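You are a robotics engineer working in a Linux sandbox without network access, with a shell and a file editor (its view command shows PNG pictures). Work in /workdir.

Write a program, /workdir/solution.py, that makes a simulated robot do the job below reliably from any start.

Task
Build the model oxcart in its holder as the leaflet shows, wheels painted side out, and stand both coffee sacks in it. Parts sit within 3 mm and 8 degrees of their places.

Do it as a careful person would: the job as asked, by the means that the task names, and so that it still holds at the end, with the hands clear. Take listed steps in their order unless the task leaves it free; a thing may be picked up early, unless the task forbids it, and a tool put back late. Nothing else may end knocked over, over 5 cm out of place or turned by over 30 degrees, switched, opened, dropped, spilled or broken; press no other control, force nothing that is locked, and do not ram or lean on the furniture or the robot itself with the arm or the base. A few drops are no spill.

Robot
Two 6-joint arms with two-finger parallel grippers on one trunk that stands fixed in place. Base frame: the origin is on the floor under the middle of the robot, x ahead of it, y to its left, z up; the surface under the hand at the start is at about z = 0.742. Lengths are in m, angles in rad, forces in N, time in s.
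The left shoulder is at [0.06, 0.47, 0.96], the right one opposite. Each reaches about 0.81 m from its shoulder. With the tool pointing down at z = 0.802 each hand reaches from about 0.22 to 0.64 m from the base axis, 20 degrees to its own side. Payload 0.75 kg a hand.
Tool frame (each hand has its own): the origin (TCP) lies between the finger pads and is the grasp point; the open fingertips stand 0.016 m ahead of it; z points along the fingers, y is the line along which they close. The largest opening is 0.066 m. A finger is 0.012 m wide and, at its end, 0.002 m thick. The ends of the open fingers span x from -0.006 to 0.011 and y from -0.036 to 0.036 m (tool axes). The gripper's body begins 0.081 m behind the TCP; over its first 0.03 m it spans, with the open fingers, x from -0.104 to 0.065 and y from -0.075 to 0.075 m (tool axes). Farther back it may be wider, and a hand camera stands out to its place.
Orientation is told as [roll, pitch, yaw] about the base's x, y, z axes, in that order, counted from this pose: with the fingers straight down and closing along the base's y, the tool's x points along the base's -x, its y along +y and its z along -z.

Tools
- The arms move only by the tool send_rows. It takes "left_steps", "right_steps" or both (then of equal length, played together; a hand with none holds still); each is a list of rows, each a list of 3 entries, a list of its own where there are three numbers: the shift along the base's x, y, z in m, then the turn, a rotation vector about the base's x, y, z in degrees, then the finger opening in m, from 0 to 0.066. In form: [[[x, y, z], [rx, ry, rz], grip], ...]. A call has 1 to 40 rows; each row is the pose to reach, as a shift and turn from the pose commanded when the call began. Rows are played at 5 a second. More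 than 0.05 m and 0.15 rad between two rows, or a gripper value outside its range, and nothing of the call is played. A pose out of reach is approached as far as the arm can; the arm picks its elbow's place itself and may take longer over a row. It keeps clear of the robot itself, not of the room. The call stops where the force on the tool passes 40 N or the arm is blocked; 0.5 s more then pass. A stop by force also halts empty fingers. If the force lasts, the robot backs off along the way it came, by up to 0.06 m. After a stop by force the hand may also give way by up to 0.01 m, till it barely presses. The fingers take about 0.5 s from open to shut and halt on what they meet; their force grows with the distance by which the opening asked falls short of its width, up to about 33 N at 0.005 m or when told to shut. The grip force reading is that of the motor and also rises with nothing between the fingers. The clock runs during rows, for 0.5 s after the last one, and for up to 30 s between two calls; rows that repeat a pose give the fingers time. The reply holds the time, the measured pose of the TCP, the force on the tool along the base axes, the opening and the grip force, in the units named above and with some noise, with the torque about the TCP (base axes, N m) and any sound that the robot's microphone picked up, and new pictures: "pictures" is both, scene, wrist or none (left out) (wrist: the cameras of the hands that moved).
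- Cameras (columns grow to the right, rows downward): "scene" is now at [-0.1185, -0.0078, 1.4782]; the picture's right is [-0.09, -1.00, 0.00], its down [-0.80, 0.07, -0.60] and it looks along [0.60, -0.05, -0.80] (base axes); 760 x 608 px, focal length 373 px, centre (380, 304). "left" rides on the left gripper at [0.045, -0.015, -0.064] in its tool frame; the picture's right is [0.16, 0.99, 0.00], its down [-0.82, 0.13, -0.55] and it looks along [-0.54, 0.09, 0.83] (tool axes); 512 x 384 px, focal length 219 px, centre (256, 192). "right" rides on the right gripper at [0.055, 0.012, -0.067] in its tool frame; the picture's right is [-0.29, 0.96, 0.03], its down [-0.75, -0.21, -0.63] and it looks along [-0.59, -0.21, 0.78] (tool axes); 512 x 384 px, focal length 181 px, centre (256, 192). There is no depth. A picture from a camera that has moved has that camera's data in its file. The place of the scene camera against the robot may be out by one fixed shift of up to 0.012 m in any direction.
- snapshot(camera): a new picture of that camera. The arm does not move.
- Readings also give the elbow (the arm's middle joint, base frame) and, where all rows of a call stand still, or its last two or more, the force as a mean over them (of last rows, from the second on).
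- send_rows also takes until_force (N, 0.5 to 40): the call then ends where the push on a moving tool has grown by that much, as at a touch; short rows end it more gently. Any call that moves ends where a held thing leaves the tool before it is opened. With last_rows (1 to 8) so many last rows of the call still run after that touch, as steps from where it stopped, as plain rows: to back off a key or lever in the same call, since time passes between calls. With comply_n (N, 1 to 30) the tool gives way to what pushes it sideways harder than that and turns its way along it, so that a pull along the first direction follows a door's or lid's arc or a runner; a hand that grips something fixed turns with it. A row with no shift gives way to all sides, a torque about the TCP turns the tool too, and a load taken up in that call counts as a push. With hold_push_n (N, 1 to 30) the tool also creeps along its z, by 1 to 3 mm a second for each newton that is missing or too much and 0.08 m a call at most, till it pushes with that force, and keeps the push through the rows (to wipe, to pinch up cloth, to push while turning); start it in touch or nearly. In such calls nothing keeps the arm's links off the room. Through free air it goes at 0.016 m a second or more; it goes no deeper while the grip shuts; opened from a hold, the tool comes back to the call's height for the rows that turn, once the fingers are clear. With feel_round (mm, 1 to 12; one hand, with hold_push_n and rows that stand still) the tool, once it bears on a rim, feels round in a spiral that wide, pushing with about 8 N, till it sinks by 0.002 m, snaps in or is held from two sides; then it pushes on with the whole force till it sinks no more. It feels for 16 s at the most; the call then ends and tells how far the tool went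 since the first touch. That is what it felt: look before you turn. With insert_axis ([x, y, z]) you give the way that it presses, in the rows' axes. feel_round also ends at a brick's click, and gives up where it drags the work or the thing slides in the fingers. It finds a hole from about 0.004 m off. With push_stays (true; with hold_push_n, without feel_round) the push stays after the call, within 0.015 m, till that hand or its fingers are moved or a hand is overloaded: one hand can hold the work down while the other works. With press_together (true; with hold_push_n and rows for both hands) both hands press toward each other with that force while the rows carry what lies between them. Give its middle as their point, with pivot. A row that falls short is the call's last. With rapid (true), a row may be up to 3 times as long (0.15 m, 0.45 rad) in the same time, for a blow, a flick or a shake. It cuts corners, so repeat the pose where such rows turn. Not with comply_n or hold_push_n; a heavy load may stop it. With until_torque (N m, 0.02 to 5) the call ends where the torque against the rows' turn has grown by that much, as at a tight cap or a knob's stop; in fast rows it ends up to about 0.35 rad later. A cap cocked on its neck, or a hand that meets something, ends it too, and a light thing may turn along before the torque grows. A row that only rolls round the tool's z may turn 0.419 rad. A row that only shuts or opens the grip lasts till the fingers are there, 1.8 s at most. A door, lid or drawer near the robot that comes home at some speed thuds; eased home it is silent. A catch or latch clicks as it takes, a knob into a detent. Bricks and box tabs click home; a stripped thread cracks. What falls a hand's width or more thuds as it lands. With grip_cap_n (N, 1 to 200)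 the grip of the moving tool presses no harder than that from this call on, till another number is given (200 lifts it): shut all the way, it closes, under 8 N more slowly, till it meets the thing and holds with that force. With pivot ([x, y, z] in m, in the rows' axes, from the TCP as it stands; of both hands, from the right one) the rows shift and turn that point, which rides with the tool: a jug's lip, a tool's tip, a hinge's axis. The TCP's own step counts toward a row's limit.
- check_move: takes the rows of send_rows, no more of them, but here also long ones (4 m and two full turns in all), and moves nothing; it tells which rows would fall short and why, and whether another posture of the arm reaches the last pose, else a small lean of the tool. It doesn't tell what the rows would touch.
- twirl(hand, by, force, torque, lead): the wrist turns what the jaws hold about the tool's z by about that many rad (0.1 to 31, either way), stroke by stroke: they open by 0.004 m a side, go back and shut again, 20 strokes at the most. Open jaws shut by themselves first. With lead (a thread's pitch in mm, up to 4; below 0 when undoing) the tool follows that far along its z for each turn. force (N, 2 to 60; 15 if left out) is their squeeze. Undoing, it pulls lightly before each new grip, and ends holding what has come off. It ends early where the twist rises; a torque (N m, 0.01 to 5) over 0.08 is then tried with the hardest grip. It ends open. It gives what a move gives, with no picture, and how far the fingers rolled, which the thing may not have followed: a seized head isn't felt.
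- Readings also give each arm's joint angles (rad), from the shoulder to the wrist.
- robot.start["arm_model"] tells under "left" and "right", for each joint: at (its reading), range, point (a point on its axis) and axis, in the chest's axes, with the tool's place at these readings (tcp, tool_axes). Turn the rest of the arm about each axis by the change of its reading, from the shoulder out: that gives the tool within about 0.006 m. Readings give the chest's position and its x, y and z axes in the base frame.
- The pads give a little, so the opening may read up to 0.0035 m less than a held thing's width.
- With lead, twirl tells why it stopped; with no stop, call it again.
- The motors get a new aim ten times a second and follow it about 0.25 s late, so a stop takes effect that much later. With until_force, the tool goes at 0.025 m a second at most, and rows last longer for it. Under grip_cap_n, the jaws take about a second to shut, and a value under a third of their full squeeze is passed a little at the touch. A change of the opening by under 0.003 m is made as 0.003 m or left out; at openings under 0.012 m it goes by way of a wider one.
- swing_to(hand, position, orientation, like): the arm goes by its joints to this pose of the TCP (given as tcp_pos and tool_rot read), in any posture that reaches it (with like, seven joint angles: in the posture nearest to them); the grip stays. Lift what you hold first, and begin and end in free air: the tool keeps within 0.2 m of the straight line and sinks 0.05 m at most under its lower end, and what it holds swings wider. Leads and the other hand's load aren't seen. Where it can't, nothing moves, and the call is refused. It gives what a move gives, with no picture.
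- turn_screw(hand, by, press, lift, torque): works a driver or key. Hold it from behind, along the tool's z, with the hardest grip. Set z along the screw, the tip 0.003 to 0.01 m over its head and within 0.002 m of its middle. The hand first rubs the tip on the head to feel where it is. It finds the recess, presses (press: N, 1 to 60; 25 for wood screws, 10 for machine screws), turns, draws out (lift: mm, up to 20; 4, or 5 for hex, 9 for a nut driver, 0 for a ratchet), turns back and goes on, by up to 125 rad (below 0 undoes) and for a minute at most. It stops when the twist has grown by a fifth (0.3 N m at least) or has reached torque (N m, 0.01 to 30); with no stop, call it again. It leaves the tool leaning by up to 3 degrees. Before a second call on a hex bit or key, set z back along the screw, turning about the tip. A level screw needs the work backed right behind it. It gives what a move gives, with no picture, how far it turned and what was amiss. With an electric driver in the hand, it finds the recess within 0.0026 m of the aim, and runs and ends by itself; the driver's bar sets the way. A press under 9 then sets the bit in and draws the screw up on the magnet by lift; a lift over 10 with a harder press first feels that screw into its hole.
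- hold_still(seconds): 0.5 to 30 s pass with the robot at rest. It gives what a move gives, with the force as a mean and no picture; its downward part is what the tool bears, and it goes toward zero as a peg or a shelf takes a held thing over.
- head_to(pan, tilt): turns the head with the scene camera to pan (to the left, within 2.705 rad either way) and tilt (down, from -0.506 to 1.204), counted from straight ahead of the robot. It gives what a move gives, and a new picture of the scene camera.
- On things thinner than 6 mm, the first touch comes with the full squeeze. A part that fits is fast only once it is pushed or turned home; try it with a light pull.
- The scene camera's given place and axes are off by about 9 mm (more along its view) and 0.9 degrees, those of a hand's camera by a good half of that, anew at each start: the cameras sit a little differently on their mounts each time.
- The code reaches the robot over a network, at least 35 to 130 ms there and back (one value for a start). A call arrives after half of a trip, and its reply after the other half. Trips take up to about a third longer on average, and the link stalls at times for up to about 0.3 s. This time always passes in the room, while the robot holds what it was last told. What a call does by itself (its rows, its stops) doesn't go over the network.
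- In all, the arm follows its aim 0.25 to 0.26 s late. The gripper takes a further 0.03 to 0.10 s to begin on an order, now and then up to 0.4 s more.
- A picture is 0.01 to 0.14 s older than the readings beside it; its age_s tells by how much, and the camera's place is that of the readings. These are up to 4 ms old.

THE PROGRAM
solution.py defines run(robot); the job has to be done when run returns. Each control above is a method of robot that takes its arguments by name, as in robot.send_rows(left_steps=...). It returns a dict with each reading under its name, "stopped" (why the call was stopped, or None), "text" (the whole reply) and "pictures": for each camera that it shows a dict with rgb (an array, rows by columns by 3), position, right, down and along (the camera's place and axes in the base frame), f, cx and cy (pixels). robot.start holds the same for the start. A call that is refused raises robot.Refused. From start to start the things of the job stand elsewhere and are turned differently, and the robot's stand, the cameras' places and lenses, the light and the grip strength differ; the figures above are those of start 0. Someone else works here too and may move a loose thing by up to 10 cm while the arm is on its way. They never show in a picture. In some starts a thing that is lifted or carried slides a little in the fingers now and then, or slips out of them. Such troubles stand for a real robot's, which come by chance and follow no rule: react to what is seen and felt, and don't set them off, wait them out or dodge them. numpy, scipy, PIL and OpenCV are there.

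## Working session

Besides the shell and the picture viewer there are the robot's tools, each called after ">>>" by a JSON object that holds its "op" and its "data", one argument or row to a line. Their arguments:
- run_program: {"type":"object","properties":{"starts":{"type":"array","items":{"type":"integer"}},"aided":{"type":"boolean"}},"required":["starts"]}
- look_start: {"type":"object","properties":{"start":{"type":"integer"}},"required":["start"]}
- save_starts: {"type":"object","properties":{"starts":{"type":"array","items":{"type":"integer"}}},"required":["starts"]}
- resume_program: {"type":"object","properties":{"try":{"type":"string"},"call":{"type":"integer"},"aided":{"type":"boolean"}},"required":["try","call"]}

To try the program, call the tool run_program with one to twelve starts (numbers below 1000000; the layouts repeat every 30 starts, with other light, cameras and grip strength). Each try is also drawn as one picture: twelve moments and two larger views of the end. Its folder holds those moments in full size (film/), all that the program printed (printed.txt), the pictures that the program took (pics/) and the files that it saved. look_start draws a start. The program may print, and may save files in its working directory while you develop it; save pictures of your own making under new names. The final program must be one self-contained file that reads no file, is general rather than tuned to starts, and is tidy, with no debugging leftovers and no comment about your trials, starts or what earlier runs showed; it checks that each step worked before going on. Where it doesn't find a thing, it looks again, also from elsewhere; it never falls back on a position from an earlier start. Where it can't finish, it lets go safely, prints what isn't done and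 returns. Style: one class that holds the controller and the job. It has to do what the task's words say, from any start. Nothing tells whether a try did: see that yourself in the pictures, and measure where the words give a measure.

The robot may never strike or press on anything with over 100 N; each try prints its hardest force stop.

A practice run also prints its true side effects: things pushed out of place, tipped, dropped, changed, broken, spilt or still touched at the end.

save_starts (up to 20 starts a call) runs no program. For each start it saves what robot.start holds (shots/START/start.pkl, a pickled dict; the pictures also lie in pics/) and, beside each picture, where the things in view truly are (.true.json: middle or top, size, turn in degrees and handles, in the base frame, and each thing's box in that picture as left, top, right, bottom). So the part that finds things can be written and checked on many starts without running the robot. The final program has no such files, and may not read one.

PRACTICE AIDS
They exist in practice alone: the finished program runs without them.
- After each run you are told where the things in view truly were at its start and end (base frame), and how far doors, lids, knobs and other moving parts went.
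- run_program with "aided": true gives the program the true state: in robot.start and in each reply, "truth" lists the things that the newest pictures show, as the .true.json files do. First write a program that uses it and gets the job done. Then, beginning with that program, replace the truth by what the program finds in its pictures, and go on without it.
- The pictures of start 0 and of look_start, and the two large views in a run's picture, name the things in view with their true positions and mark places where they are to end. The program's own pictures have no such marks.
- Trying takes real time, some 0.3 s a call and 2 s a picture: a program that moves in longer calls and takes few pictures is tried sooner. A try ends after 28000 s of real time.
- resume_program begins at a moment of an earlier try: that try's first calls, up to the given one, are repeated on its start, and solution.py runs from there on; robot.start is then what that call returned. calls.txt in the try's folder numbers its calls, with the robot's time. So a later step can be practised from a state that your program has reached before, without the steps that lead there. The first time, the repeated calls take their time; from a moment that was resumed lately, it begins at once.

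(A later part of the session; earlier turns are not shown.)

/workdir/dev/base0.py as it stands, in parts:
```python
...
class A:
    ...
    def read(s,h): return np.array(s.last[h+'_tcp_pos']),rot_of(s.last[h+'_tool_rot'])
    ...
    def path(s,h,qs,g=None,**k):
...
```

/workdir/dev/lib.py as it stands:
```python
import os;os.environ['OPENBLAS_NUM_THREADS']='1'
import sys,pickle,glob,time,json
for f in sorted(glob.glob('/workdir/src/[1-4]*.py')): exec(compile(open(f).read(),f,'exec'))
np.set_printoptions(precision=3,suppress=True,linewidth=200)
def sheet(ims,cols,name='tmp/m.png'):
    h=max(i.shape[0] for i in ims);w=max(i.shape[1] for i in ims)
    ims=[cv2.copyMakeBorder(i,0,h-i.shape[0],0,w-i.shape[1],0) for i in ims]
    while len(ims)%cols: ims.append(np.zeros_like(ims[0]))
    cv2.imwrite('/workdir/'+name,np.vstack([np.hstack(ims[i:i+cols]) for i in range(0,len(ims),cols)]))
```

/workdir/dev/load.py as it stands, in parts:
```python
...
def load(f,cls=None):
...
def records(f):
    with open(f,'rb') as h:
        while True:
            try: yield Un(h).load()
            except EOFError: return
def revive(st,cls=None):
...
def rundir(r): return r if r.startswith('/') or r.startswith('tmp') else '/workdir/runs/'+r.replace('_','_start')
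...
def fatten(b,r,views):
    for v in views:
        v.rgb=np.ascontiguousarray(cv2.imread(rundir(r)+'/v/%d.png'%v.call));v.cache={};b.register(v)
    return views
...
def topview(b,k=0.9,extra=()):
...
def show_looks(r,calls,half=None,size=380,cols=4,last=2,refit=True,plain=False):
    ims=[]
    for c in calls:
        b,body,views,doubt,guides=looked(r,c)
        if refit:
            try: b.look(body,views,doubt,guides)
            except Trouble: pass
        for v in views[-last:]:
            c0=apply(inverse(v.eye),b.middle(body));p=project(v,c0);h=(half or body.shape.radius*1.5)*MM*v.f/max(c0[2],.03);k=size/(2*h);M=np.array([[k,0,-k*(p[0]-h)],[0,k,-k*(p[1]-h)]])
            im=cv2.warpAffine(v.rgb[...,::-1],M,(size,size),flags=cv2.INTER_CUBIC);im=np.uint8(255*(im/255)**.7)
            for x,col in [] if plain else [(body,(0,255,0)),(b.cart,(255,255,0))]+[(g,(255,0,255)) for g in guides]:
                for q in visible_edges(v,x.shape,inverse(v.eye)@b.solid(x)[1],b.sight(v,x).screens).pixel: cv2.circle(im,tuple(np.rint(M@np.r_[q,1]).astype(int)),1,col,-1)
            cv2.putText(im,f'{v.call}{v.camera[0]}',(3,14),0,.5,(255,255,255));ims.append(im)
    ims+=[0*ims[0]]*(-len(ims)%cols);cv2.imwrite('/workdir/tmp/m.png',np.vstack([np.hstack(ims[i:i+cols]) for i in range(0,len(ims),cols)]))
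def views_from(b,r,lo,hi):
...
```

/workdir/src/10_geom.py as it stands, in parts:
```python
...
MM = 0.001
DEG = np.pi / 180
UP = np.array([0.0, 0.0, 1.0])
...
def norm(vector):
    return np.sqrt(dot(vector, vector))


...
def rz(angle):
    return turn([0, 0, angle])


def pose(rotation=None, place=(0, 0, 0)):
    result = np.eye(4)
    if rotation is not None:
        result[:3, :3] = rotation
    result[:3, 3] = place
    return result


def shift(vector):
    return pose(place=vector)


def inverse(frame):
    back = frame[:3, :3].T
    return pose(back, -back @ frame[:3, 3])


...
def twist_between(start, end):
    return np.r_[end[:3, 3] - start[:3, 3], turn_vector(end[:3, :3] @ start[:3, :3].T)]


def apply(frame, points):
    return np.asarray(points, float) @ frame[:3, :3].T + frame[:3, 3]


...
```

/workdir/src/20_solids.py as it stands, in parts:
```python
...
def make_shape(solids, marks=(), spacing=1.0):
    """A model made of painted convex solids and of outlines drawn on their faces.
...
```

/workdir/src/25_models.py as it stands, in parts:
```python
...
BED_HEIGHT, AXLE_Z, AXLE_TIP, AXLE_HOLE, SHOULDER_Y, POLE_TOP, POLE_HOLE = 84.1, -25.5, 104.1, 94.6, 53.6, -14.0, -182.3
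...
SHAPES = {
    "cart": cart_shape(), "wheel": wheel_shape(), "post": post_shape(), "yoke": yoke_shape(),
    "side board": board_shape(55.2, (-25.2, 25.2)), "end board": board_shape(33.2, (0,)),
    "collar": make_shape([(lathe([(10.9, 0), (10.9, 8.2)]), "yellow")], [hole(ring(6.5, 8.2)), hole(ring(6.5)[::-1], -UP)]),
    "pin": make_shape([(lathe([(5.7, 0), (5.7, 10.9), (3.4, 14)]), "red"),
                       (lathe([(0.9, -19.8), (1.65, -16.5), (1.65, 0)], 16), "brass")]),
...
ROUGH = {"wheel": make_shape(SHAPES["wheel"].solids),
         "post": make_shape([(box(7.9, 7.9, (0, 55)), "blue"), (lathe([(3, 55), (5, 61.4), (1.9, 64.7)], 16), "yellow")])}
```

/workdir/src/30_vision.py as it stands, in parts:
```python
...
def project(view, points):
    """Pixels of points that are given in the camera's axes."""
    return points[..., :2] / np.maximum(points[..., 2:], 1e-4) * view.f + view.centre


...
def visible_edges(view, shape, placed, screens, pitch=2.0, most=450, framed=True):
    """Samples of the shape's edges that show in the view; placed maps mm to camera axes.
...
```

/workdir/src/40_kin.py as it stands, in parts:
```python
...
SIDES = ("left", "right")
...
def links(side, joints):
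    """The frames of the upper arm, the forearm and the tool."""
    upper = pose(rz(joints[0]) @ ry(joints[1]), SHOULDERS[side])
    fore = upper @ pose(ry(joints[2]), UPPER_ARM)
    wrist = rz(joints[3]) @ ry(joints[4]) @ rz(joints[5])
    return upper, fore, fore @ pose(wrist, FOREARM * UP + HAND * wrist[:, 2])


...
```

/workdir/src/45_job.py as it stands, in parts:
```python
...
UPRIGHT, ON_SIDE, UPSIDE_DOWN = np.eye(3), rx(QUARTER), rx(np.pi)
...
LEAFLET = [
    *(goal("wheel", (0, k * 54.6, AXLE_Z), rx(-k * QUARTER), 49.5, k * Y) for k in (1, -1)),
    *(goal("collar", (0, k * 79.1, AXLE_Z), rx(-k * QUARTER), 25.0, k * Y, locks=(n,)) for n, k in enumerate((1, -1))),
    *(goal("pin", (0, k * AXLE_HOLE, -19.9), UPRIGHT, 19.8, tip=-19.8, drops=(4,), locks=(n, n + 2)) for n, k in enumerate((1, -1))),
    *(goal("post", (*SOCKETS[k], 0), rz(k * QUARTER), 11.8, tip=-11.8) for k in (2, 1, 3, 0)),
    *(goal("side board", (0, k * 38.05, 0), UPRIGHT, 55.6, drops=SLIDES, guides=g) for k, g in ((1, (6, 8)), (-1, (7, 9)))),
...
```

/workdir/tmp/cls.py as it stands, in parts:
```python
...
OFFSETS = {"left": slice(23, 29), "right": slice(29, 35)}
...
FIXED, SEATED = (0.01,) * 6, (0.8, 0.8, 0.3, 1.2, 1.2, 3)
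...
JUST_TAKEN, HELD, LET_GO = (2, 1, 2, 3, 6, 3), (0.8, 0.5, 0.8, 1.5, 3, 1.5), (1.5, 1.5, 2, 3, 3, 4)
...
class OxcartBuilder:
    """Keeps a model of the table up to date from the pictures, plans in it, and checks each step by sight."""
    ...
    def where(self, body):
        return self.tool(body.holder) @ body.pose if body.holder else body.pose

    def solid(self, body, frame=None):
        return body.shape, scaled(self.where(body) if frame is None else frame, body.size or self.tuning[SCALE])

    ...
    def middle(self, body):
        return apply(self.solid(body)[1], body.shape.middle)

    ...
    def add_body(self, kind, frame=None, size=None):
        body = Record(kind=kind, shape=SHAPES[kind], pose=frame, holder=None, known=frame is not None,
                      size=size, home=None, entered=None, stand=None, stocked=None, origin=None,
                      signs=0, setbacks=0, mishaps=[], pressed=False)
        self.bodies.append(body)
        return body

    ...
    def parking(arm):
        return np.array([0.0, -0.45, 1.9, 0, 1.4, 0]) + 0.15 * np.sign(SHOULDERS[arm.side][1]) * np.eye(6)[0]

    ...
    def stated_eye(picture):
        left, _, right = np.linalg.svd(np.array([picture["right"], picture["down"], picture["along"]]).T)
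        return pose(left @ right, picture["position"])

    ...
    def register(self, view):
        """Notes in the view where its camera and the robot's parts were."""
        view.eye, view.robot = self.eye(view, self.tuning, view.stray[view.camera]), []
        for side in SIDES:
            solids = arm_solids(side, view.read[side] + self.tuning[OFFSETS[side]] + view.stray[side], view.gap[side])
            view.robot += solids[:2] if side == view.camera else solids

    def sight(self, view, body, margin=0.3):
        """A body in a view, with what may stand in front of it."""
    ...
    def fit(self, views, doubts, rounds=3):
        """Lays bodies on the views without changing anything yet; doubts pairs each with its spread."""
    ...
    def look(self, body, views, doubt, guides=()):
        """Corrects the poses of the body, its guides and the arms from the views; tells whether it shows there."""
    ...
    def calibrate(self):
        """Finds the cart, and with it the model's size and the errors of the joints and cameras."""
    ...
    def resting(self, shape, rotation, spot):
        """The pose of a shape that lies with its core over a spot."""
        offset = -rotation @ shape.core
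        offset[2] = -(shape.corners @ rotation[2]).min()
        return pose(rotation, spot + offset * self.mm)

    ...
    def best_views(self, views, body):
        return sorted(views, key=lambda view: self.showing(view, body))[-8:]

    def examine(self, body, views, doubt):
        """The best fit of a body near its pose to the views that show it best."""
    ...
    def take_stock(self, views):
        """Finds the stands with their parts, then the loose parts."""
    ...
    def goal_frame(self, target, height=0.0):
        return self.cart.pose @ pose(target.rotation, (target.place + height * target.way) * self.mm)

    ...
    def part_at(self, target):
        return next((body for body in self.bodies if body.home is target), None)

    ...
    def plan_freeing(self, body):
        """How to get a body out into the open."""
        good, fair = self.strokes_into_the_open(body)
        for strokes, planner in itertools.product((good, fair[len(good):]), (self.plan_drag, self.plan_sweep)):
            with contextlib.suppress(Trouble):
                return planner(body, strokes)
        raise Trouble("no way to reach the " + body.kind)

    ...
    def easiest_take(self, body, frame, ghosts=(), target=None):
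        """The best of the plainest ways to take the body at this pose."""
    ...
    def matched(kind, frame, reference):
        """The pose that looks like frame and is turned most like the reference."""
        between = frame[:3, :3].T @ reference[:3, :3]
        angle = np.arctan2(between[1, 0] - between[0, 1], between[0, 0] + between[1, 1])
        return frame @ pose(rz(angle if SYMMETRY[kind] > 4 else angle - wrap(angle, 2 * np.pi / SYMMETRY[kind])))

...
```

```bash
cd /workdir && cat >> dev/load.py <<'EOF'
def rebuilt(r,stock=True):
    f=f'/workdir/tmp/rebuilt_{r}.pkl'
    if os.path.exists(f): return revive(next(records(f)))
    b=OxcartBuilder(Record(start=pickle.load(open('/workdir/shots/%s/start.pkl'%r.split('_')[1],'rb'))))
    import json
    fs=sorted((int(os.path.basename(p).split('_')[0]),p) for p in glob.glob(rundir(r)+'/pics/*.png'))[3:]
    for a in b.arms.values(): a.read=b.parking(a)
    vs=views_from(b,r,0,120);j=json.load(open(fs[0][1][:-3]+'json'))
    sc=Record(**{**vars(vs[0]),'camera':'scene','rgb':np.ascontiguousarray(cv2.imread(fs[0][1])[...,::-1]),'f':j['f'],'centre':np.float32([j['cx'],j['cy']])-.5,'stated':b.stated_eye(j),'cache':{}});b.register(sc)
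    for k in (0,2): vs[k].gap={s:0.025 for s in SIDES}
    it=iter([sc]+vs[:4]);rest=vs[4:];n=max(i for i,v in enumerate(rest[:26]) if v.camera=='right' and all(w.camera=='right' for w in rest[[u.camera for u in rest].index('right'):i]))+1
    b.snap=lambda c:next(it);b.set_grip=lambda *a:None;b.tour=lambda:iter(rest[:n])
    views=b.calibrate();print('scale',b.tuning[0],[round(v.score,2) for v in views])
    if stock: b.take_stock(views)
    del b.snap,b.set_grip,b.tour
    class Pk(pickle.Pickler):
        def persistent_id(s,o):
            if isinstance(o,Record):
                for k,v in SHAPES.items():
                    if v is o: return k
    b.latest={v.camera:v for v in views[1:]}
    Pk(open(f,'wb')).dump({k:v for k,v in vars(b).items() if k not in('robot','seen','tried','rated')});return b
EOF
cat > tmp/h.py <<'EOF'
exec(open('dev/load.py').read())
b=rebuilt('041_271');print(b.tuning[:5],apply(b.cart.pose,np.array([[0,66.2,AXLE_Z],[0,83.2,AXLE_Z],[0,-66.2,AXLE_Z]])*b.mm)*1e3)
full=b.cart.shape;top=make_shape(full.solids[:4]);base=make_shape(full.solids[4:])
b.cart.known=False;T=b.add_body('cart',b.cart.pose);T.shape=top;H=b.add_body('cart',b.cart.pose);H.shape=base
for x in b.bodies:
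    if x.kind in('wheel','yoke'): x.known=False
for lo,hi in ((14,70),(110,150),(150,170),(172,200),(200,260),(260,310),(310,345),(345,378),(447,464),(478,507),(509,535),(550,582)):
    vs=b.best_views(views_from(b,'041_271',lo,hi),T)
    r=b.fit(vs,[(T,(2,2,1,1,1,1)),(H,(2,2,1,1,1,1))],4)
    print(lo,hi,[((twist_between(b.cart.pose,x.frame)*([1e3]*3+[57.3]*3)).round(1),round(x.score,2),x.count) for x in r])
EOF
export OPENBLAS_NUM_THREADS=1; (python -c "
exec(open('dev/load.py').read());rebuilt('041_295')" & python tmp/h.py; wait)
```

```text
scale 0.9591747395368349 [0.89, 0.91, 0.93, 0.95, 0.93, 0.89, 0.91, 0.82, 0.93, 0.0, 0.77, 0.81, 0.89, 0.9, 0.96, 0.96, 0.95, 0.98, 0.94, 0.9, 0.0, 0.0, 0.0, 0.0, 0.94, 0.91, 0.98]
scale 0.9292194734908146 [0.89, 0.91, 0.96, 0.95, 0.86, 0.89, 0.9, 0.76, 0.97, 0.0, 0.83, 0.83, 0.79, 0.84, 0.94, 0.92, 0.96, 0.92, 0.91, 0.88, 0.0, 0.72, 0.0, 0.84, 0.92, 0.86, 0.93]
[0.93 0.46 0.04 0.81 0.1 ] [[453.25  96.97 787.94]
 [451.71 112.69 787.94]
 [465.28 -25.47 787.94]]
14 70 [(array([-0.2, -0.4,  0.1, -0.2,  0.1,  0. ]), 0.94, 2946), (array([ 0. , -0.7, -0.6, -0. ,  0.4, -0.1]), 0.89, 1027)]
110 150 [(array([-0.3,  0.1, -0.6,  0. , -0.3,  0. ]), 0.86, 1838), (array([ 0. ,  0.4, -0.5, -0.2, -0. , -0. ]), 0.81, 1080)]
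150 170 [(array([-0.1,  0.3, -0.2,  0.3, -0.1, -0.2]), 0.72, 1805), (array([ 0.2,  1.4, -0.3, -0.2,  0. , -0. ]), 0.63, 1644)]
172 200 [(array([ 0.5, -0.2, -0.1,  0. , -0.2, -0.3]), 0.77, 1871), (array([ 0.3,  0.7, -0. ,  0.1,  0. , -0. ]), 0.67, 1249)]
200 260 [(array([-0.5, -0.8,  0.3,  0. ,  0.3, -0.2]), 0.76, 2227), (array([-0.6, -1.4,  0.2,  0.4,  0.1, -0.1]), 0.77, 1126)]
260 310 [(array([-0.1,  0.5,  0.7, -0.4, -0.1, -0.6]), 0.77, 2095), (array([-0. ,  1.1,  0.2, -0.4,  0.4,  0.1]), 0.8, 943)]
310 345 [(array([-0.4,  0.7,  0.2,  0.2,  0. , -0.3]), 0.6, 1927), (array([-1.4,  1.2,  1.9, -0.7, -0.7,  0. ]), 0.68, 861)]
345 378 [(array([-0.4,  0.7,  0.3, -0.1, -0. ,  0. ]), 0.66, 2253), (array([-0.8,  1.2,  2.6, -0.9, -0.8, -0. ]), 0.8, 977)]
447 464 [(array([-0.1,  0.2, -0.4, -0.1, -0. , -0.6]), 0.63, 2033), (array([-0.4, -0.2,  0. ,  0.4, -0.1, -0. ]), 0.66, 1014)]
478 507 [(array([ 0.2, -0. , -0.4, -0.1, -0.1, -0.6]), 0.71, 2704), (array([-0.3,  0.9,  0.8, -0.6, -0.3,  0.1]), 0.63, 1263)]
509 535 [(array([ 0.3, -0.1, -0. , -0.3, -0.1, -0.7]), 0.67, 2542), (array([-0.8, -0.9,  1.2,  0.3, -0.7, -0.1]), 0.75, 844)]
550 582 [(array([ 0.1, -0.1, -0.3,  0.1, -0. , -0.4]), 0.71, 2831), (array([-0.1, -0. , -0.7, -0.6, -0. ,  0. ]), 0.58, 1382)]
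```

```bash
cd /workdir && cat > tmp/h.py <<'EOF'
exec(open('dev/load.py').read())
b=rebuilt('041_271')
for x in b.bodies:
    if x.kind in('wheel','yoke','collar','pin'): x.known=False
def crop(v,P,half,bodies,size=330):
    c=apply(inverse(v.eye),P);p=project(v,c);h=half*MM*v.f/c[2];k=size/(2*h);M=np.array([[k,0,-k*(p[0]-h)],[0,k,-k*(p[1]-h)]])
    im=cv2.warpAffine(v.rgb[...,::-1],M,(size,size),flags=cv2.INTER_CUBIC);im=np.uint8(255*(im/255)**.65)
    for x in bodies:
        for q in visible_edges(v,x.shape,inverse(v.eye)@b.solid(x)[1],b.sight(v,x).screens).pixel: cv2.circle(im,tuple(np.rint(M@np.r_[q,1]).astype(int)),1,(255,255,0) if x is b.cart else (0,255,0),-1)
    cv2.putText(im,f'{v.call}{v.camera[0]}',(3,14),0,.5,(255,255,255));return im
P=apply(b.cart.pose,np.array([0,80,AXLE_Z])*b.mm);ims=[];extra=[]
for c in (21,35,277,308,379,385,446,449,452,455,459,463):
    if c==277: extra.append(b.add_body('wheel',b.goal_frame(LEAFLET[0])))
    if c==379: extra.append(b.add_body('collar',b.goal_frame(LEAFLET[2])));b.add_body('wheel',b.goal_frame(LEAFLET[1]))
    v=views_from(b,'041_271',c,c)[0];r=b.fit([v],[(b.cart,FIXED)])[0]
    for s,val in r.strays: s[:]=val
    b.register(v);print(c,round(r.score,2),r.count,r.strays[0][1]*1e3)
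    ims.append(crop(v,P,42,[b.cart]+extra))
cv2.imwrite('tmp/m.png',np.vstack([np.hstack(ims[i:i+4]) for i in range(0,12,4)]))
EOF
OPENBLAS_NUM_THREADS=1 python tmp/h.py
```

```text
21 0.86 314 [ 0.81 -0.27 -0.06  1.34  0.49 -0.24]
35 0.83 254 [-0.77 -0.37 -0.31 -1.78 -0.63  1.43]
277 0.69 171 [ 0.25 -0.98 -1.08 -3.63 -0.51  2.04]
308 0.37 28 [ 0.49  0.03 -0.08 -0.73 -0.23 -1.37]
379 0.89 281 [-0.13 -0.6   1.2   2.2   2.46 -0.78]
385 0.93 222 [ 0.3   0.89  1.38  0.34  2.2  -3.07]
446 0.85 224 [ 1.77  2.17  2.52 -2.98  0.99 -9.99]
449 0.67 247 [ 0.63 -0.89 -0.33 -1.39 -0.48 -3.65]
452 0.76 223 [ 0.69 -0.4  -0.   -3.89  4.37 -4.74]
455 0.72 198 [ 0.81  0.1   0.78 -2.52  2.48  5.24]
459 0.74 202 [-0.65 -0.77 -0.26 -0.76  5.64 -5.44]
463 0.92 248 [ 0.49  0.16  0.83  1.9   3.09 -6.16]
```

View /workdir/tmp/m.png

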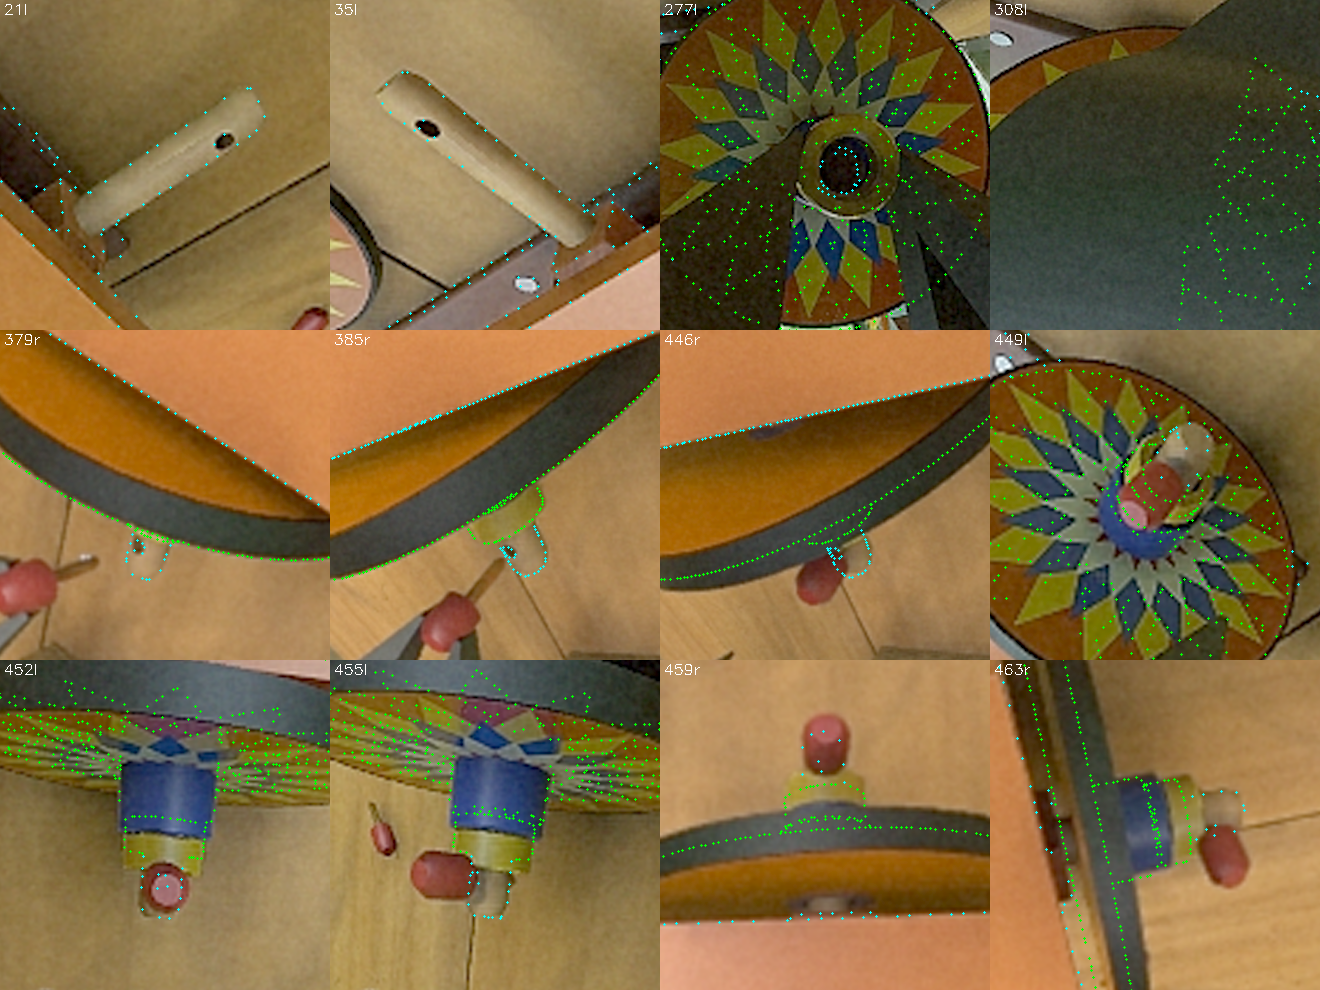

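```bash
cd /workdir && sed -n '376,390p' runs/041_start271/calls.txt | tr '\n' ';'; cat > solution.py <<'EOF'
import pickle
def run(robot):
    out=[robot.start]
    print({k:v for k,v in robot.start.items() if k.startswith("left_")})
    for c in ("left","right","scene"):
        r=robot.snapshot(camera=c);out.append(r)
    T={(t["name"],tuple(t["centre"])):t for r in out for t in r.get("truth") or []}
    for t in T.values():
        if abs(t["centre"][0]-.46)<.03 and -.06<t["centre"][1]<.15: print({k:v for k,v in t.items() if k!="box"})
    pickle.dump(out,open("r.pkl","wb"))
EOF
cat > tmp/c295.py <<'EOF'
exec(open('dev/load.py').read())
import time
b=rebuilt('041_295');col=max((x for x in b.bodies if x.kind=='collar'),key=lambda x:x.pose[0,3]);print(col.pose[:3,3],b.cart.pose[:3,3],b.table)
for x in b.bodies:
    if x.kind=='pin': x.known=False
d=b.middle(col)-[.491,.039,.738]
for yaw in range(4,184,15):
    col.pose=b.resting(col.shape,rz(yaw*DEG)@ON_SIDE,np.r_[.455+d[0],.027+d[1],b.table]);t=time.time()
    s=b.easiest_take(col,col.pose)
    try: st=b.plan_freeing(col);r=(st.action.__name__,getattr(st,'stroke',0))
    except Trouble as e: r=e
    print(yaw,s.cost,r,b.tried[0][:4],b.tried[1],round(time.time()-t),flush=True)
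cv2.imwrite('tmp/top.png',topview(b))
EOF
OPENBLAS_NUM_THREADS=1 nohup python tmp/c295.py > tmp/a.txt 2>&1 &
```

```text
376 837.2 s send_rows;377 838.6 s send_rows;378 846.3 s send_rows;379 846.4 s snapshot;380 850.7 s send_rows;381 850.9 s snapshot;382 851.0 s snapshot;383 853.1 s send_rows;384 853.2 s snapshot;385 853.3 s snapshot;386 855.9 s send_rows;387 856.0 s snapshot;388 856.1 s snapshot;389 858.1 s send_rows;390 859.3 s send_rows;
```

>>> {"op": "resume_program", "data": {
  "try": "041_start271",
  "call": 386,
  "aided": true
}}

```text
start 271: the program ran to its end; ended at 856 s after 3 calls; force stops 0; side effects: cart pin is still touched; picture: runs/043_start271/film.png
truly, at the start (base frame, m): painted wheel middle [0.323, 0.119, 0.744], turned -103.0 degrees; axle collar middle [0.478, 0.205, 0.737], turned -127.0 degrees; painted wheel middle [0.364, -0.226, 0.744], turned -99.0 degrees; axle collar middle [0.575, -0.009, 0.737], turned -146.0 degrees; grooved post middle [0.458, 0.396, 0.782], turned 101.0 degrees; grooved post middle [0.467, 0.351, 0.782], turned 101.0 degrees; grooved post middle [0.476, 0.305, 0.782], turned 5.0 degrees; grooved post middle [0.484, 0.259, 0.782], turned 101.0 degrees; linchpin middle [0.265, 0.431, 0.738], turned 158.0 degrees; linchpin middle [0.322, 0.285, 0.738], turned 135.0 degrees; side board middle [0.488, -0.09, 0.767], turned 8.0 degrees; side board middle [0.498, -0.164, 0.767], turned 8.0 degrees; end board middle [0.493, -0.127, 0.767], turned -172.0 degrees; end board middle [0.503, -0.2, 0.767], turned -172.0 degrees; ox yoke middle [0.583, 0.276, 0.743], turned -104.0 degrees; little coffee sack middle [0.322, -0.338, 0.766], turned 97.0 degrees
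truly, at the end (base frame, m): painted wheel middle [0.456, 0.096, 0.787], turned -173.0 degrees; axle collar middle [0.469, -0.042, 0.789], turned 7.0 degrees; painted wheel middle [0.467, -0.026, 0.789], turned -16.0 degrees; axle collar middle [0.454, 0.113, 0.787], turned 4.0 degrees; grooved post middle [0.458, 0.396, 0.782], turned 101.0 degrees; grooved post middle [0.467, 0.351, 0.782], turned 101.0 degrees; grooved post middle [0.476, 0.305, 0.782], turned 5.0 degrees; grooved post middle [0.484, 0.259, 0.782], turned 101.0 degrees; linchpin middle [0.265, 0.431, 0.738], turned 158.0 degrees; linchpin middle [0.455, 0.123, 0.808], turned -38.0 degrees; linchpin middle [0.611, 0.114, 0.738], turned -132.0 degrees; side board middle [0.485, -0.116, 0.767], turned 6.0 degrees; side board middle [0.493, -0.187, 0.767], turned 6.0 degrees; end board middle [0.489, -0.15, 0.767], turned -174.0 degrees; end board middle [0.497, -0.224, 0.767], turned -174.0 degrees; ox yoke middle [0.379, -0.124, 0.743], turned -40.0 degrees
{'left_tcp_pos': [0.4642, 0.1318, 0.8223], 'left_tool_rot': [-0.029, 0.971, 0.871], 'left_contact_force': [-1.5, 1.1, 2.0], 'left_wrist_torque': [-0.03, 0.13, -0.06], 'left_finger_gap': 0.0097, 'left_gripper_force': 33.3, 'left_joint angles': [0.391, 0.983, 0.0, 1.08, 0.922, 1.499, 0.997], 'left_elbow': [0.321, 0.3619, 1.0769]}
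{'name': 'painted wheel', 'centre': [0.456, 0.096, 0.787], 'size': [0.102, 0.102, 0.022], 'yaw': -173.0, 'tilt': 91, 'foot_top_z': [0.715, 0.858]}
{'name': 'axle collar', 'centre': [0.469, -0.042, 0.789], 'size': [0.02, 0.019, 0.008], 'yaw': 7.0, 'tilt': 89, 'foot_top_z': [0.776, 0.802]}
{'name': 'painted wheel', 'centre': [0.467, -0.026, 0.789], 'size': [0.102, 0.102, 0.022], 'yaw': -15.0, 'tilt': 89, 'foot_top_z': [0.735, 0.842]}
{'name': 'axle collar', 'centre': [0.454, 0.113, 0.787], 'size': [0.02, 0.019, 0.008], 'yaw': 4.0, 'tilt': 91, 'foot_top_z': [0.773, 0.8]}
{'name': 'linchpin', 'centre': [0.455, 0.123, 0.808], 'size': [0.011, 0.011, 0.032], 'yaw': -38.0, 'tilt': 1, 'foot_top_z': [0.792, 0.823]}
```

```bash
cd /workdir; cat tmp/a.txt; sed -n 20,128p src/70_plan.py
```

```text
[0.49 0.04 0.73] [0.46 0.1  0.81] 0.7342450793137535
4 2.5748892219349084 no way to reach the collar [ 9.78  6.92  4.64 22.67] 131.1913875089365 38
19 2.9241093478460147 no way to reach the collar [ 9.39  5.73  4.79 17.84] 131.1913875089365 36
34 inf no way to reach the collar [ 9.63  6.05  4.93 17.77] 131.1913875089365 39
49 inf ('drag', array([-0.  , -0.02,  0.  ])) [10.56  6.19  5.41 18.63] 131.1913875089365 31
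64 inf ('drag', array([-0.01, -0.04,  0.  ])) [10.5   6.19  5.01 19.75] 131.1913875089365 33
79 inf no way to reach the collar [10.94  5.97  5.29 21.63] 131.1913875089365 37
94 inf no way to reach the collar [10.49  5.67  4.57 19.79] 131.1913875089365 37
109 4.501512030697608 no way to reach the collar [10.38  6.53  5.32 20.58] 131.1913875089365 36
124 inf no way to reach the collar [ 9.74  5.75  5.55 19.07] 131.19138750893626 39
139 inf no way to reach the collar [ 8.69  5.97  5.46 18.48] 131.1913875089365 40
154 2.606140339476898 no way to reach the collar [ 9.1   6.84  5.71 19.68] 131.19138750893626 38
169 3.210679982228191 no way to reach the collar [10.95  6.92  4.69 22.16] 131.1913875089365 39
    def grips(self, body):
        """The tool's poses on the body; the last one is the present grip if it is held."""
        points, tools, widths, costs = GRIPS[body.kind]
        tools, widths = tools.copy(), widths * self.mm
        tools[:, :3, 3] += points * self.mm
        if body.holder:
            tools, widths, costs = np.r_[tools, [inverse(body.pose)]], np.r_[widths, body.holder.width], np.r_[costs, 0]
        return Record(tools=tools, widths=widths, costs=costs, slop=1.5 * (np.arange(len(tools)) >= len(points)))

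    def options(self, body, grips, frames, costs=0.0, shifts=np.zeros((1, 3)), shift_costs=0.0, care=1.0):
        """Every way in which an arm reaches the body at these poses, each pose moved by each shift."""
        turned = np.array(frames)[:, None] @ self.symmetries(body.kind)
        tools = turned[:, :, None] @ grips.tools
        up, height = tools[..., 2, :3], (tools[..., 2, 3] - self.table) / MM
        palm = height + (up @ SHAPES["palm"].corners.T).min(axis=-1)
        up = np.where([0, 1, 0], -np.abs(up), up)
        tips = height + (up @ SHAPES["finger"].corners.T).min(axis=-1) + up[..., 1] * (grips.widths / MM / 2 + 4)
        floor = min(apply(self.solid(body, frames[0])[1], body.shape.corners)[:, 2].min() - self.table, 0) / MM
        frame, variant, grip = np.nonzero((palm > floor + 4 - grips.slop) & (tips > floor - 3 * grips.slop))
        cost = (costs + np.zeros(len(frames)))[frame] + grips.costs[grip]
        cost += 0.1 * np.maximum(12 - palm[frame, variant, grip], 0)
        tools = np.repeat(tools[frame, variant, grip][:, None], len(shifts), axis=1)
        tools[..., :3, 3] += shifts
        cost = cost[:, None] + shift_costs + care * np.array([strain(joints_for(side, tools)) for side in SIDES])
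        for tool in body.mishaps:
            cost += 1.5 * np.exp(-(((tools - tool) * [2, 2, 2, 30]) ** 2).sum(axis=(-2, -1)))
        side, row, moved = np.nonzero(np.isfinite(cost))
        return Record(side=side, grip=grip[row], frame=frame[row], tool=tools[row, moved], cost=cost[side, row, moved],
                      station=frame[row] * len(shifts) + moved, stations=len(frames) * len(shifts), steps={})

    def free_spots(self, body):
        """Spots of the table on which the body is out of the way, the best first, and a cost for how tight each is."""
        spots = np.array(list(itertools.product(np.arange(0.2, 0.56, 0.025), np.arange(-0.5, 0.51, 0.025), [0])))
        spots = spots[self.overhang(spots) < -body.shape.radius * MM]
        space = np.min([distance_to(shape, apply(np.linalg.inv(matrix), spots + (self.table + height) * UP))
                        for shape, matrix in self.scenery(body) + self.ghosts() for height in (0.005, 0.07)], axis=0)
        tightness = np.maximum(50 + body.shape.radius - space, 0) + self.rng.uniform(0, 20, len(spots))
        costs = tightness / 25 + np.abs(spots[:, 1])
        order = np.array([index for index in np.argsort(costs) if space[index] > 10 + np.median(body.shape.half)], int)
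        cells = (spots[order, :2] + MM) // np.where(np.abs(spots[order, 1:2]) < 0.15, 0.05, 0.1) @ [1, 100]
        order = order[np.sort(np.unique(cells + 0.5 * (np.abs(spots[order, 1]) < 0.15), return_index=True)[1])]
        return spots[order], costs[order] - costs.min(initial=9)

    def rest_options(self, body, grips):
        """The ways to lay the body down on a free spot of the table."""
        lies = [(rz(angle * DEG) @ rotation, 3 * number) for number, (rotation, period) in
                enumerate(LIES[body.kind][:2 if body.kind == "collar" else 1]) for angle in range(0, period, 20)]
        dislike = 8 * (body.kind in ("post", "side board", "end board"))
        return self.options(body, grips, [self.resting(body.shape, rotation, self.table * UP) for rotation, _ in lies],
                            np.array([cost + dislike for _, cost in lies]), *self.free_spots(body))

    def hand_room(self, side, tool, gap, obstacles):
        """The room in mm round the fingers and round the rest of the arm."""
        joints = joints_for(side, tool)
        if not np.isfinite(joints).all():
            return -99, -99
        solids = arm_solids(side, joints, gap)
        return clearance(solids[:2], obstacles, 4), self.room(solids[2:4], obstacles, 12)

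    def way_out(self, side, tool, gap, obstacles, ways, slop, load=None, hindrances=()):
        """The first of the ways (lists of shifts) that is clear for hand and load, and a cost for how tight it is."""
        for shifts in ways:
            cost, joints = 0.0, joints_for(side, np.array([tool, shift(shifts[-1]) @ tool]))
            stops = np.vstack([np.linspace(a, b, 2 + int(norm(b - a) / 0.012))
                               for a, b in zip([0.003 * unit(shifts[0]), *shifts], shifts)])
            for stop in stops if np.abs(joints[1] - joints[0]).max() < 0.8 else ():
                fingers, palm = self.hand_room(side, shift(stop) @ tool, gap, obstacles)
                if fingers < 1 - slop or palm < 4 - slop or (
                        load and clearance([(load[0], shift(stop) @ load[1])], hindrances, 3) < 1):
                    break
                cost = max(cost, 0.7 * max(2.5 - fingers, 0) + 0.2 * (12 - palm))
            else:
                if np.abs(joints[1] - joints[0]).max() < 0.8:
                    return shifts, cost
        return None, np.inf

    def station(self, body, grips, options, index, obstacles, target=None, taking=False):
        """Works out one option: how the hand comes and goes, both empty and loaded."""
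        side, grip, tool = SIDES[options.side[index]], options.grip[index], options.tool[index]
        action = self.pick if taking else self.lay_down if not target else self.sweep if target.swept else self.fit_in
        step = Record(action=action, arm=self.arms[side], tool=tool, frame=tool @ inverse(grips.tools[grip]),
                      cost=np.inf, width=grips.widths[grip], target=target,
                      drop=target.drops[options.frame[index]] if target and not taking else 0)
        solid, slop = self.solid(body, step.frame), grips.slop[grip]
        back, level = -tool[:3, 2], unit(-tool[:3, 2] * [1, 1, 0])
        ways = [[0.04 * back], [0.04 * UP], [0.04 * unit(back + level)], [0.018 * back, 0.018 * back + 0.04 * UP]]
        for slack, dislike in ((0.007, 0), (0.004, 1)) if taking else ((0.005, 0), (0.003, 0.5)):
            step.opening = min(step.width + 2 * slack, WIDE)
            fingers, palm = self.hand_room(side, tool, step.opening, obstacles + [solid])
            if fingers > -0.5 - slop and palm > 4 - slop:
                step.empty, cost = self.way_out(side, tool, step.opening, obstacles + [solid],
                                                ways[:3 if taking else 4], slop)
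                step.cost = cost + dislike
                if np.isfinite(cost):
                    break
        if np.isfinite(step.cost):
            ways = [[0.035 * UP], *([0.007 * UP, 0.01 * UP + 0.06 * rz(a) @ level] for a in (0, -0.8, 0.8))]
            hindrances = obstacles
            if target:
                way = self.cart.pose[:3, :3] @ target.way
                inside = max((self.goal_frame(target, target.depth) - step.frame)[:3, 3] @ way, 0)
                ways = [[(inside + 0.016) * way], [(inside + 0.003) * way, (inside + 0.005) * way + 0.025 * UP]]
                fitted = [other for other in self.bodies if other.entered]
                hindrances = self.scenery(body, self.cart, *target.swept, *fitted)
            elif body.stocked and taking:
                ways, hindrances = ways[:1], []
            step.loaded, cost = self.way_out(side, tool, step.width, obstacles, ways, slop, solid, hindrances)
            step.cost += cost / 2
        return step
```

```bash
cd /workdir && ls -d runs/02[5-9]*/v runs/03*/v | wc -l; cat > tmp/pinx.py <<'EOF'
exec(open('dev/load.py').read())
class V(OxcartBuilder):
    marks=[]
    def fit(s,views,doubts,rounds=3):
        if doubts[-1][0] is s.cart and s.marks:
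            olds=[m.shape for m,_ in s.marks]
            if s.rough:
                for m,_ in s.marks: m.shape=ROUGH.get(m.kind,m.shape)
            r=super().fit(views,doubts+s.marks,rounds)[:len(doubts)]
            for (m,_),o in zip(s.marks,olds): m.shape=o
            return r
        return super().fit(views,doubts,rounds)
import copy
fs=sorted(glob.glob('runs/02[6-9]*/looks.pkl')+glob.glob('runs/03[5-6]*/looks.pkl'))[int(sys.argv[1])::2]
for f in fs:
    r=f.split('/')[1].replace('_start','_')
    if not os.path.isdir(rundir(r)+'/v'): continue
    seqs={}
    for n,st,body,views,doubt,guides in records(f):
        if body.kind=='pin' and body.holder and len(views)>=2:
            b=revive(st,V);p=apply(inverse(b.cart.pose),b.where(body)[:3,3])/b.mm
            if abs(p[0])<10 and abs(abs(p[1])-94.6)<10 and p[2]<40: seqs.setdefault(int(p[1]<0),[]).append((n,b,body,views))
        if sum(x.home is not None for x in st['bodies'])>6: break
    for k,seq in seqs.items():
        if len(seq)<2 or len(seq[0][3])!=3: continue
        T=[t for v in seq[1][3] for t in v.truth or []]
        if not T: continue
        n,b,body,v0=seq[0];v1=seq[1][3];b1=seq[1][1];arm=body.holder
        c=b.goal_frame(LEAFLET[2+k]);cc=apply(c,[0,0,4.1*b.mm]);pc=b1.middle(seq[1][2])
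        tp=[t['centre'] for t in T if t['name']=='linchpin' and norm(t['centre']-pc)<.012];tc=[t['centre'] for t in T if t['name']=='axle collar' and norm(t['centre']-cc)<.012]
        if not(tp and tc): continue
        true=(np.array(tp[0])-tc[0]);fatten(b,r,v0);fatten(b,r,v1)
        for v in v1: v.stray=v0[-1].stray
        S={id(s):(s,s.copy()) for v in v0 for s in v.stray.values()};p0=body.pose;out=[]
        W,C=b.part_at(LEAFLET[k]),b.part_at(LEAFLET[2+k])
        for variant in range(3):
            for s,o in S.values(): s[:]=o
            body.pose=p0
            for v in v0+v1: b.register(v)
            b.rough=variant==1
            if variant==1:
                for m,t in ((W,LEAFLET[k]),(C,LEAFLET[2+k])): m.pose=shift(-.0007*UP)@b.matched(m.kind,b.goal_frame(t,.4),m.pose)
            if variant==2:
                W.pose=b.matched('wheel',W.pose,b.examine(W,v0,LET_GO).frame)
            b.marks=[(W,(.3,.8,.3,1,2,1)),(C,(.3,.8,.3,2,2,2))] if variant else []
            b.look(body,v0,HELD)
            for v in v1: b.register(v)
            b.look(body,v1,HELD)
            w=links(arm.side,v1[0].read[arm.side]+b.tuning[OFFSETS[arm.side]]+v1[0].stray[arm.side])[2]@body.pose
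            e=((apply(w,body.shape.middle*b.mm)-cc)-true)@b.cart.pose[:3,:3]*1e3;out+=list(e)
        print(r,k,(len(seq)-2)//2,*np.round(out,2),flush=True)
EOF
export OPENBLAS_NUM_THREADS=1; (python tmp/pinx.py 0 > tmp/a.txt 2>&1 &  python tmp/pinx.py 1 > tmp/b.txt 2>&1; wait); python - <<'EOF'
import numpy as np
L=[l.split() for f in 'ab' for l in open(f'tmp/{f}.txt')];print([l for l in L if len(l)!=12][:8]);L=[l for l in L if len(l)==12]
A=np.array([l[1:] for l in L],float);print(len(A),np.bincount(A[:,1].astype(int)))
E=A[:,2:].reshape(-1,3,3);E[:,:,1]*=(1-2*A[:,:1]);print(E.mean(0).round(2),E.std(0).round(2),abs(E-E.mean(0)).max(0).round(1),sep='\n')
for l in L:
    if int(l[2])>1: print(*l)
EOF
```

```text
54
[]
76 [ 0 58 12  4  0  1  0  0  0  0  0  0  0  0  0  0  0  1]
[[-0.15  0.3  -0.65]
 [-0.1   0.36 -0.61]
 [-0.1   0.34 -0.61]]
[[0.58 0.74 0.52]
 [0.55 0.75 0.46]
 [0.58 0.75 0.47]]
[[1.8 1.9 1.5]
 [1.7 1.9 1.1]
 [2.4 1.9 1.1]]
026_83 1 2 0.21 -0.97 -1.76 0.24 -0.93 -1.68 0.23 -0.96 -1.7
028_115 1 3 0.07 0.84 -0.92 0.13 0.79 -0.72 0.09 0.78 -0.9
028_117 0 2 -0.62 0.36 -0.14 -0.64 0.47 -0.22 -0.53 0.52 -0.2
028_121 0 2 -0.66 0.51 -1.47 -0.53 0.61 -1.41 -0.47 0.64 -1.41
028_148 1 2 -0.09 0.89 -1.21 0.32 0.98 -1.04 0.21 0.95 -1.17
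029_105 1 2 0.54 -0.06 -1.56 0.78 -0.18 -1.42 0.72 -0.22 -1.48
035_240 1 2 -0.24 -0.99 -0.13 -0.15 -1.06 -0.03 -0.09 -1.07 -0.07
035_244 0 3 0.15 1.02 0.17 -0.2 0.95 0.26 -0.27 0.92 0.3
035_250 1 2 -0.03 0.6 -1.48 -0.19 0.73 -0.93 -0.31 0.77 -0.91
026_43 0 2 -0.88 1.48 -0.36 -0.99 1.71 -0.53 -0.77 1.47 -0.37
026_50 1 3 0.21 -0.64 -0.53 0.21 -0.66 -0.52 0.25 -0.72 -0.52
027_126 0 2 -1.02 0.05 -0.21 -0.71 0.17 -0.3 -0.68 0.19 -0.3
029_102 0 17 -0.61 0.97 0.14 -0.5 1.22 -0.01 -0.45 1.18 0.03
029_178 1 2 -0.43 -0.42 -0.81 -0.36 -0.31 -0.71 -0.3 -0.37 -0.81
035_243 0 3 -0.2 0.13 -0.22 0.0 0.3 -0.25 0.53 0.58 -0.39
035_254 0 5 -1.95 -0.89 -1.15 -1.78 -0.84 -1.02 -2.46 -0.76 -1.15
035_264 0 2 -0.76 0.33 -0.41 -0.43 0.45 -0.43 -0.3 0.38 -0.35
035_264 1 2 -0.75 -0.18 -0.78 -0.68 -0.33 -0.75 -0.52 -0.22 -0.71
```

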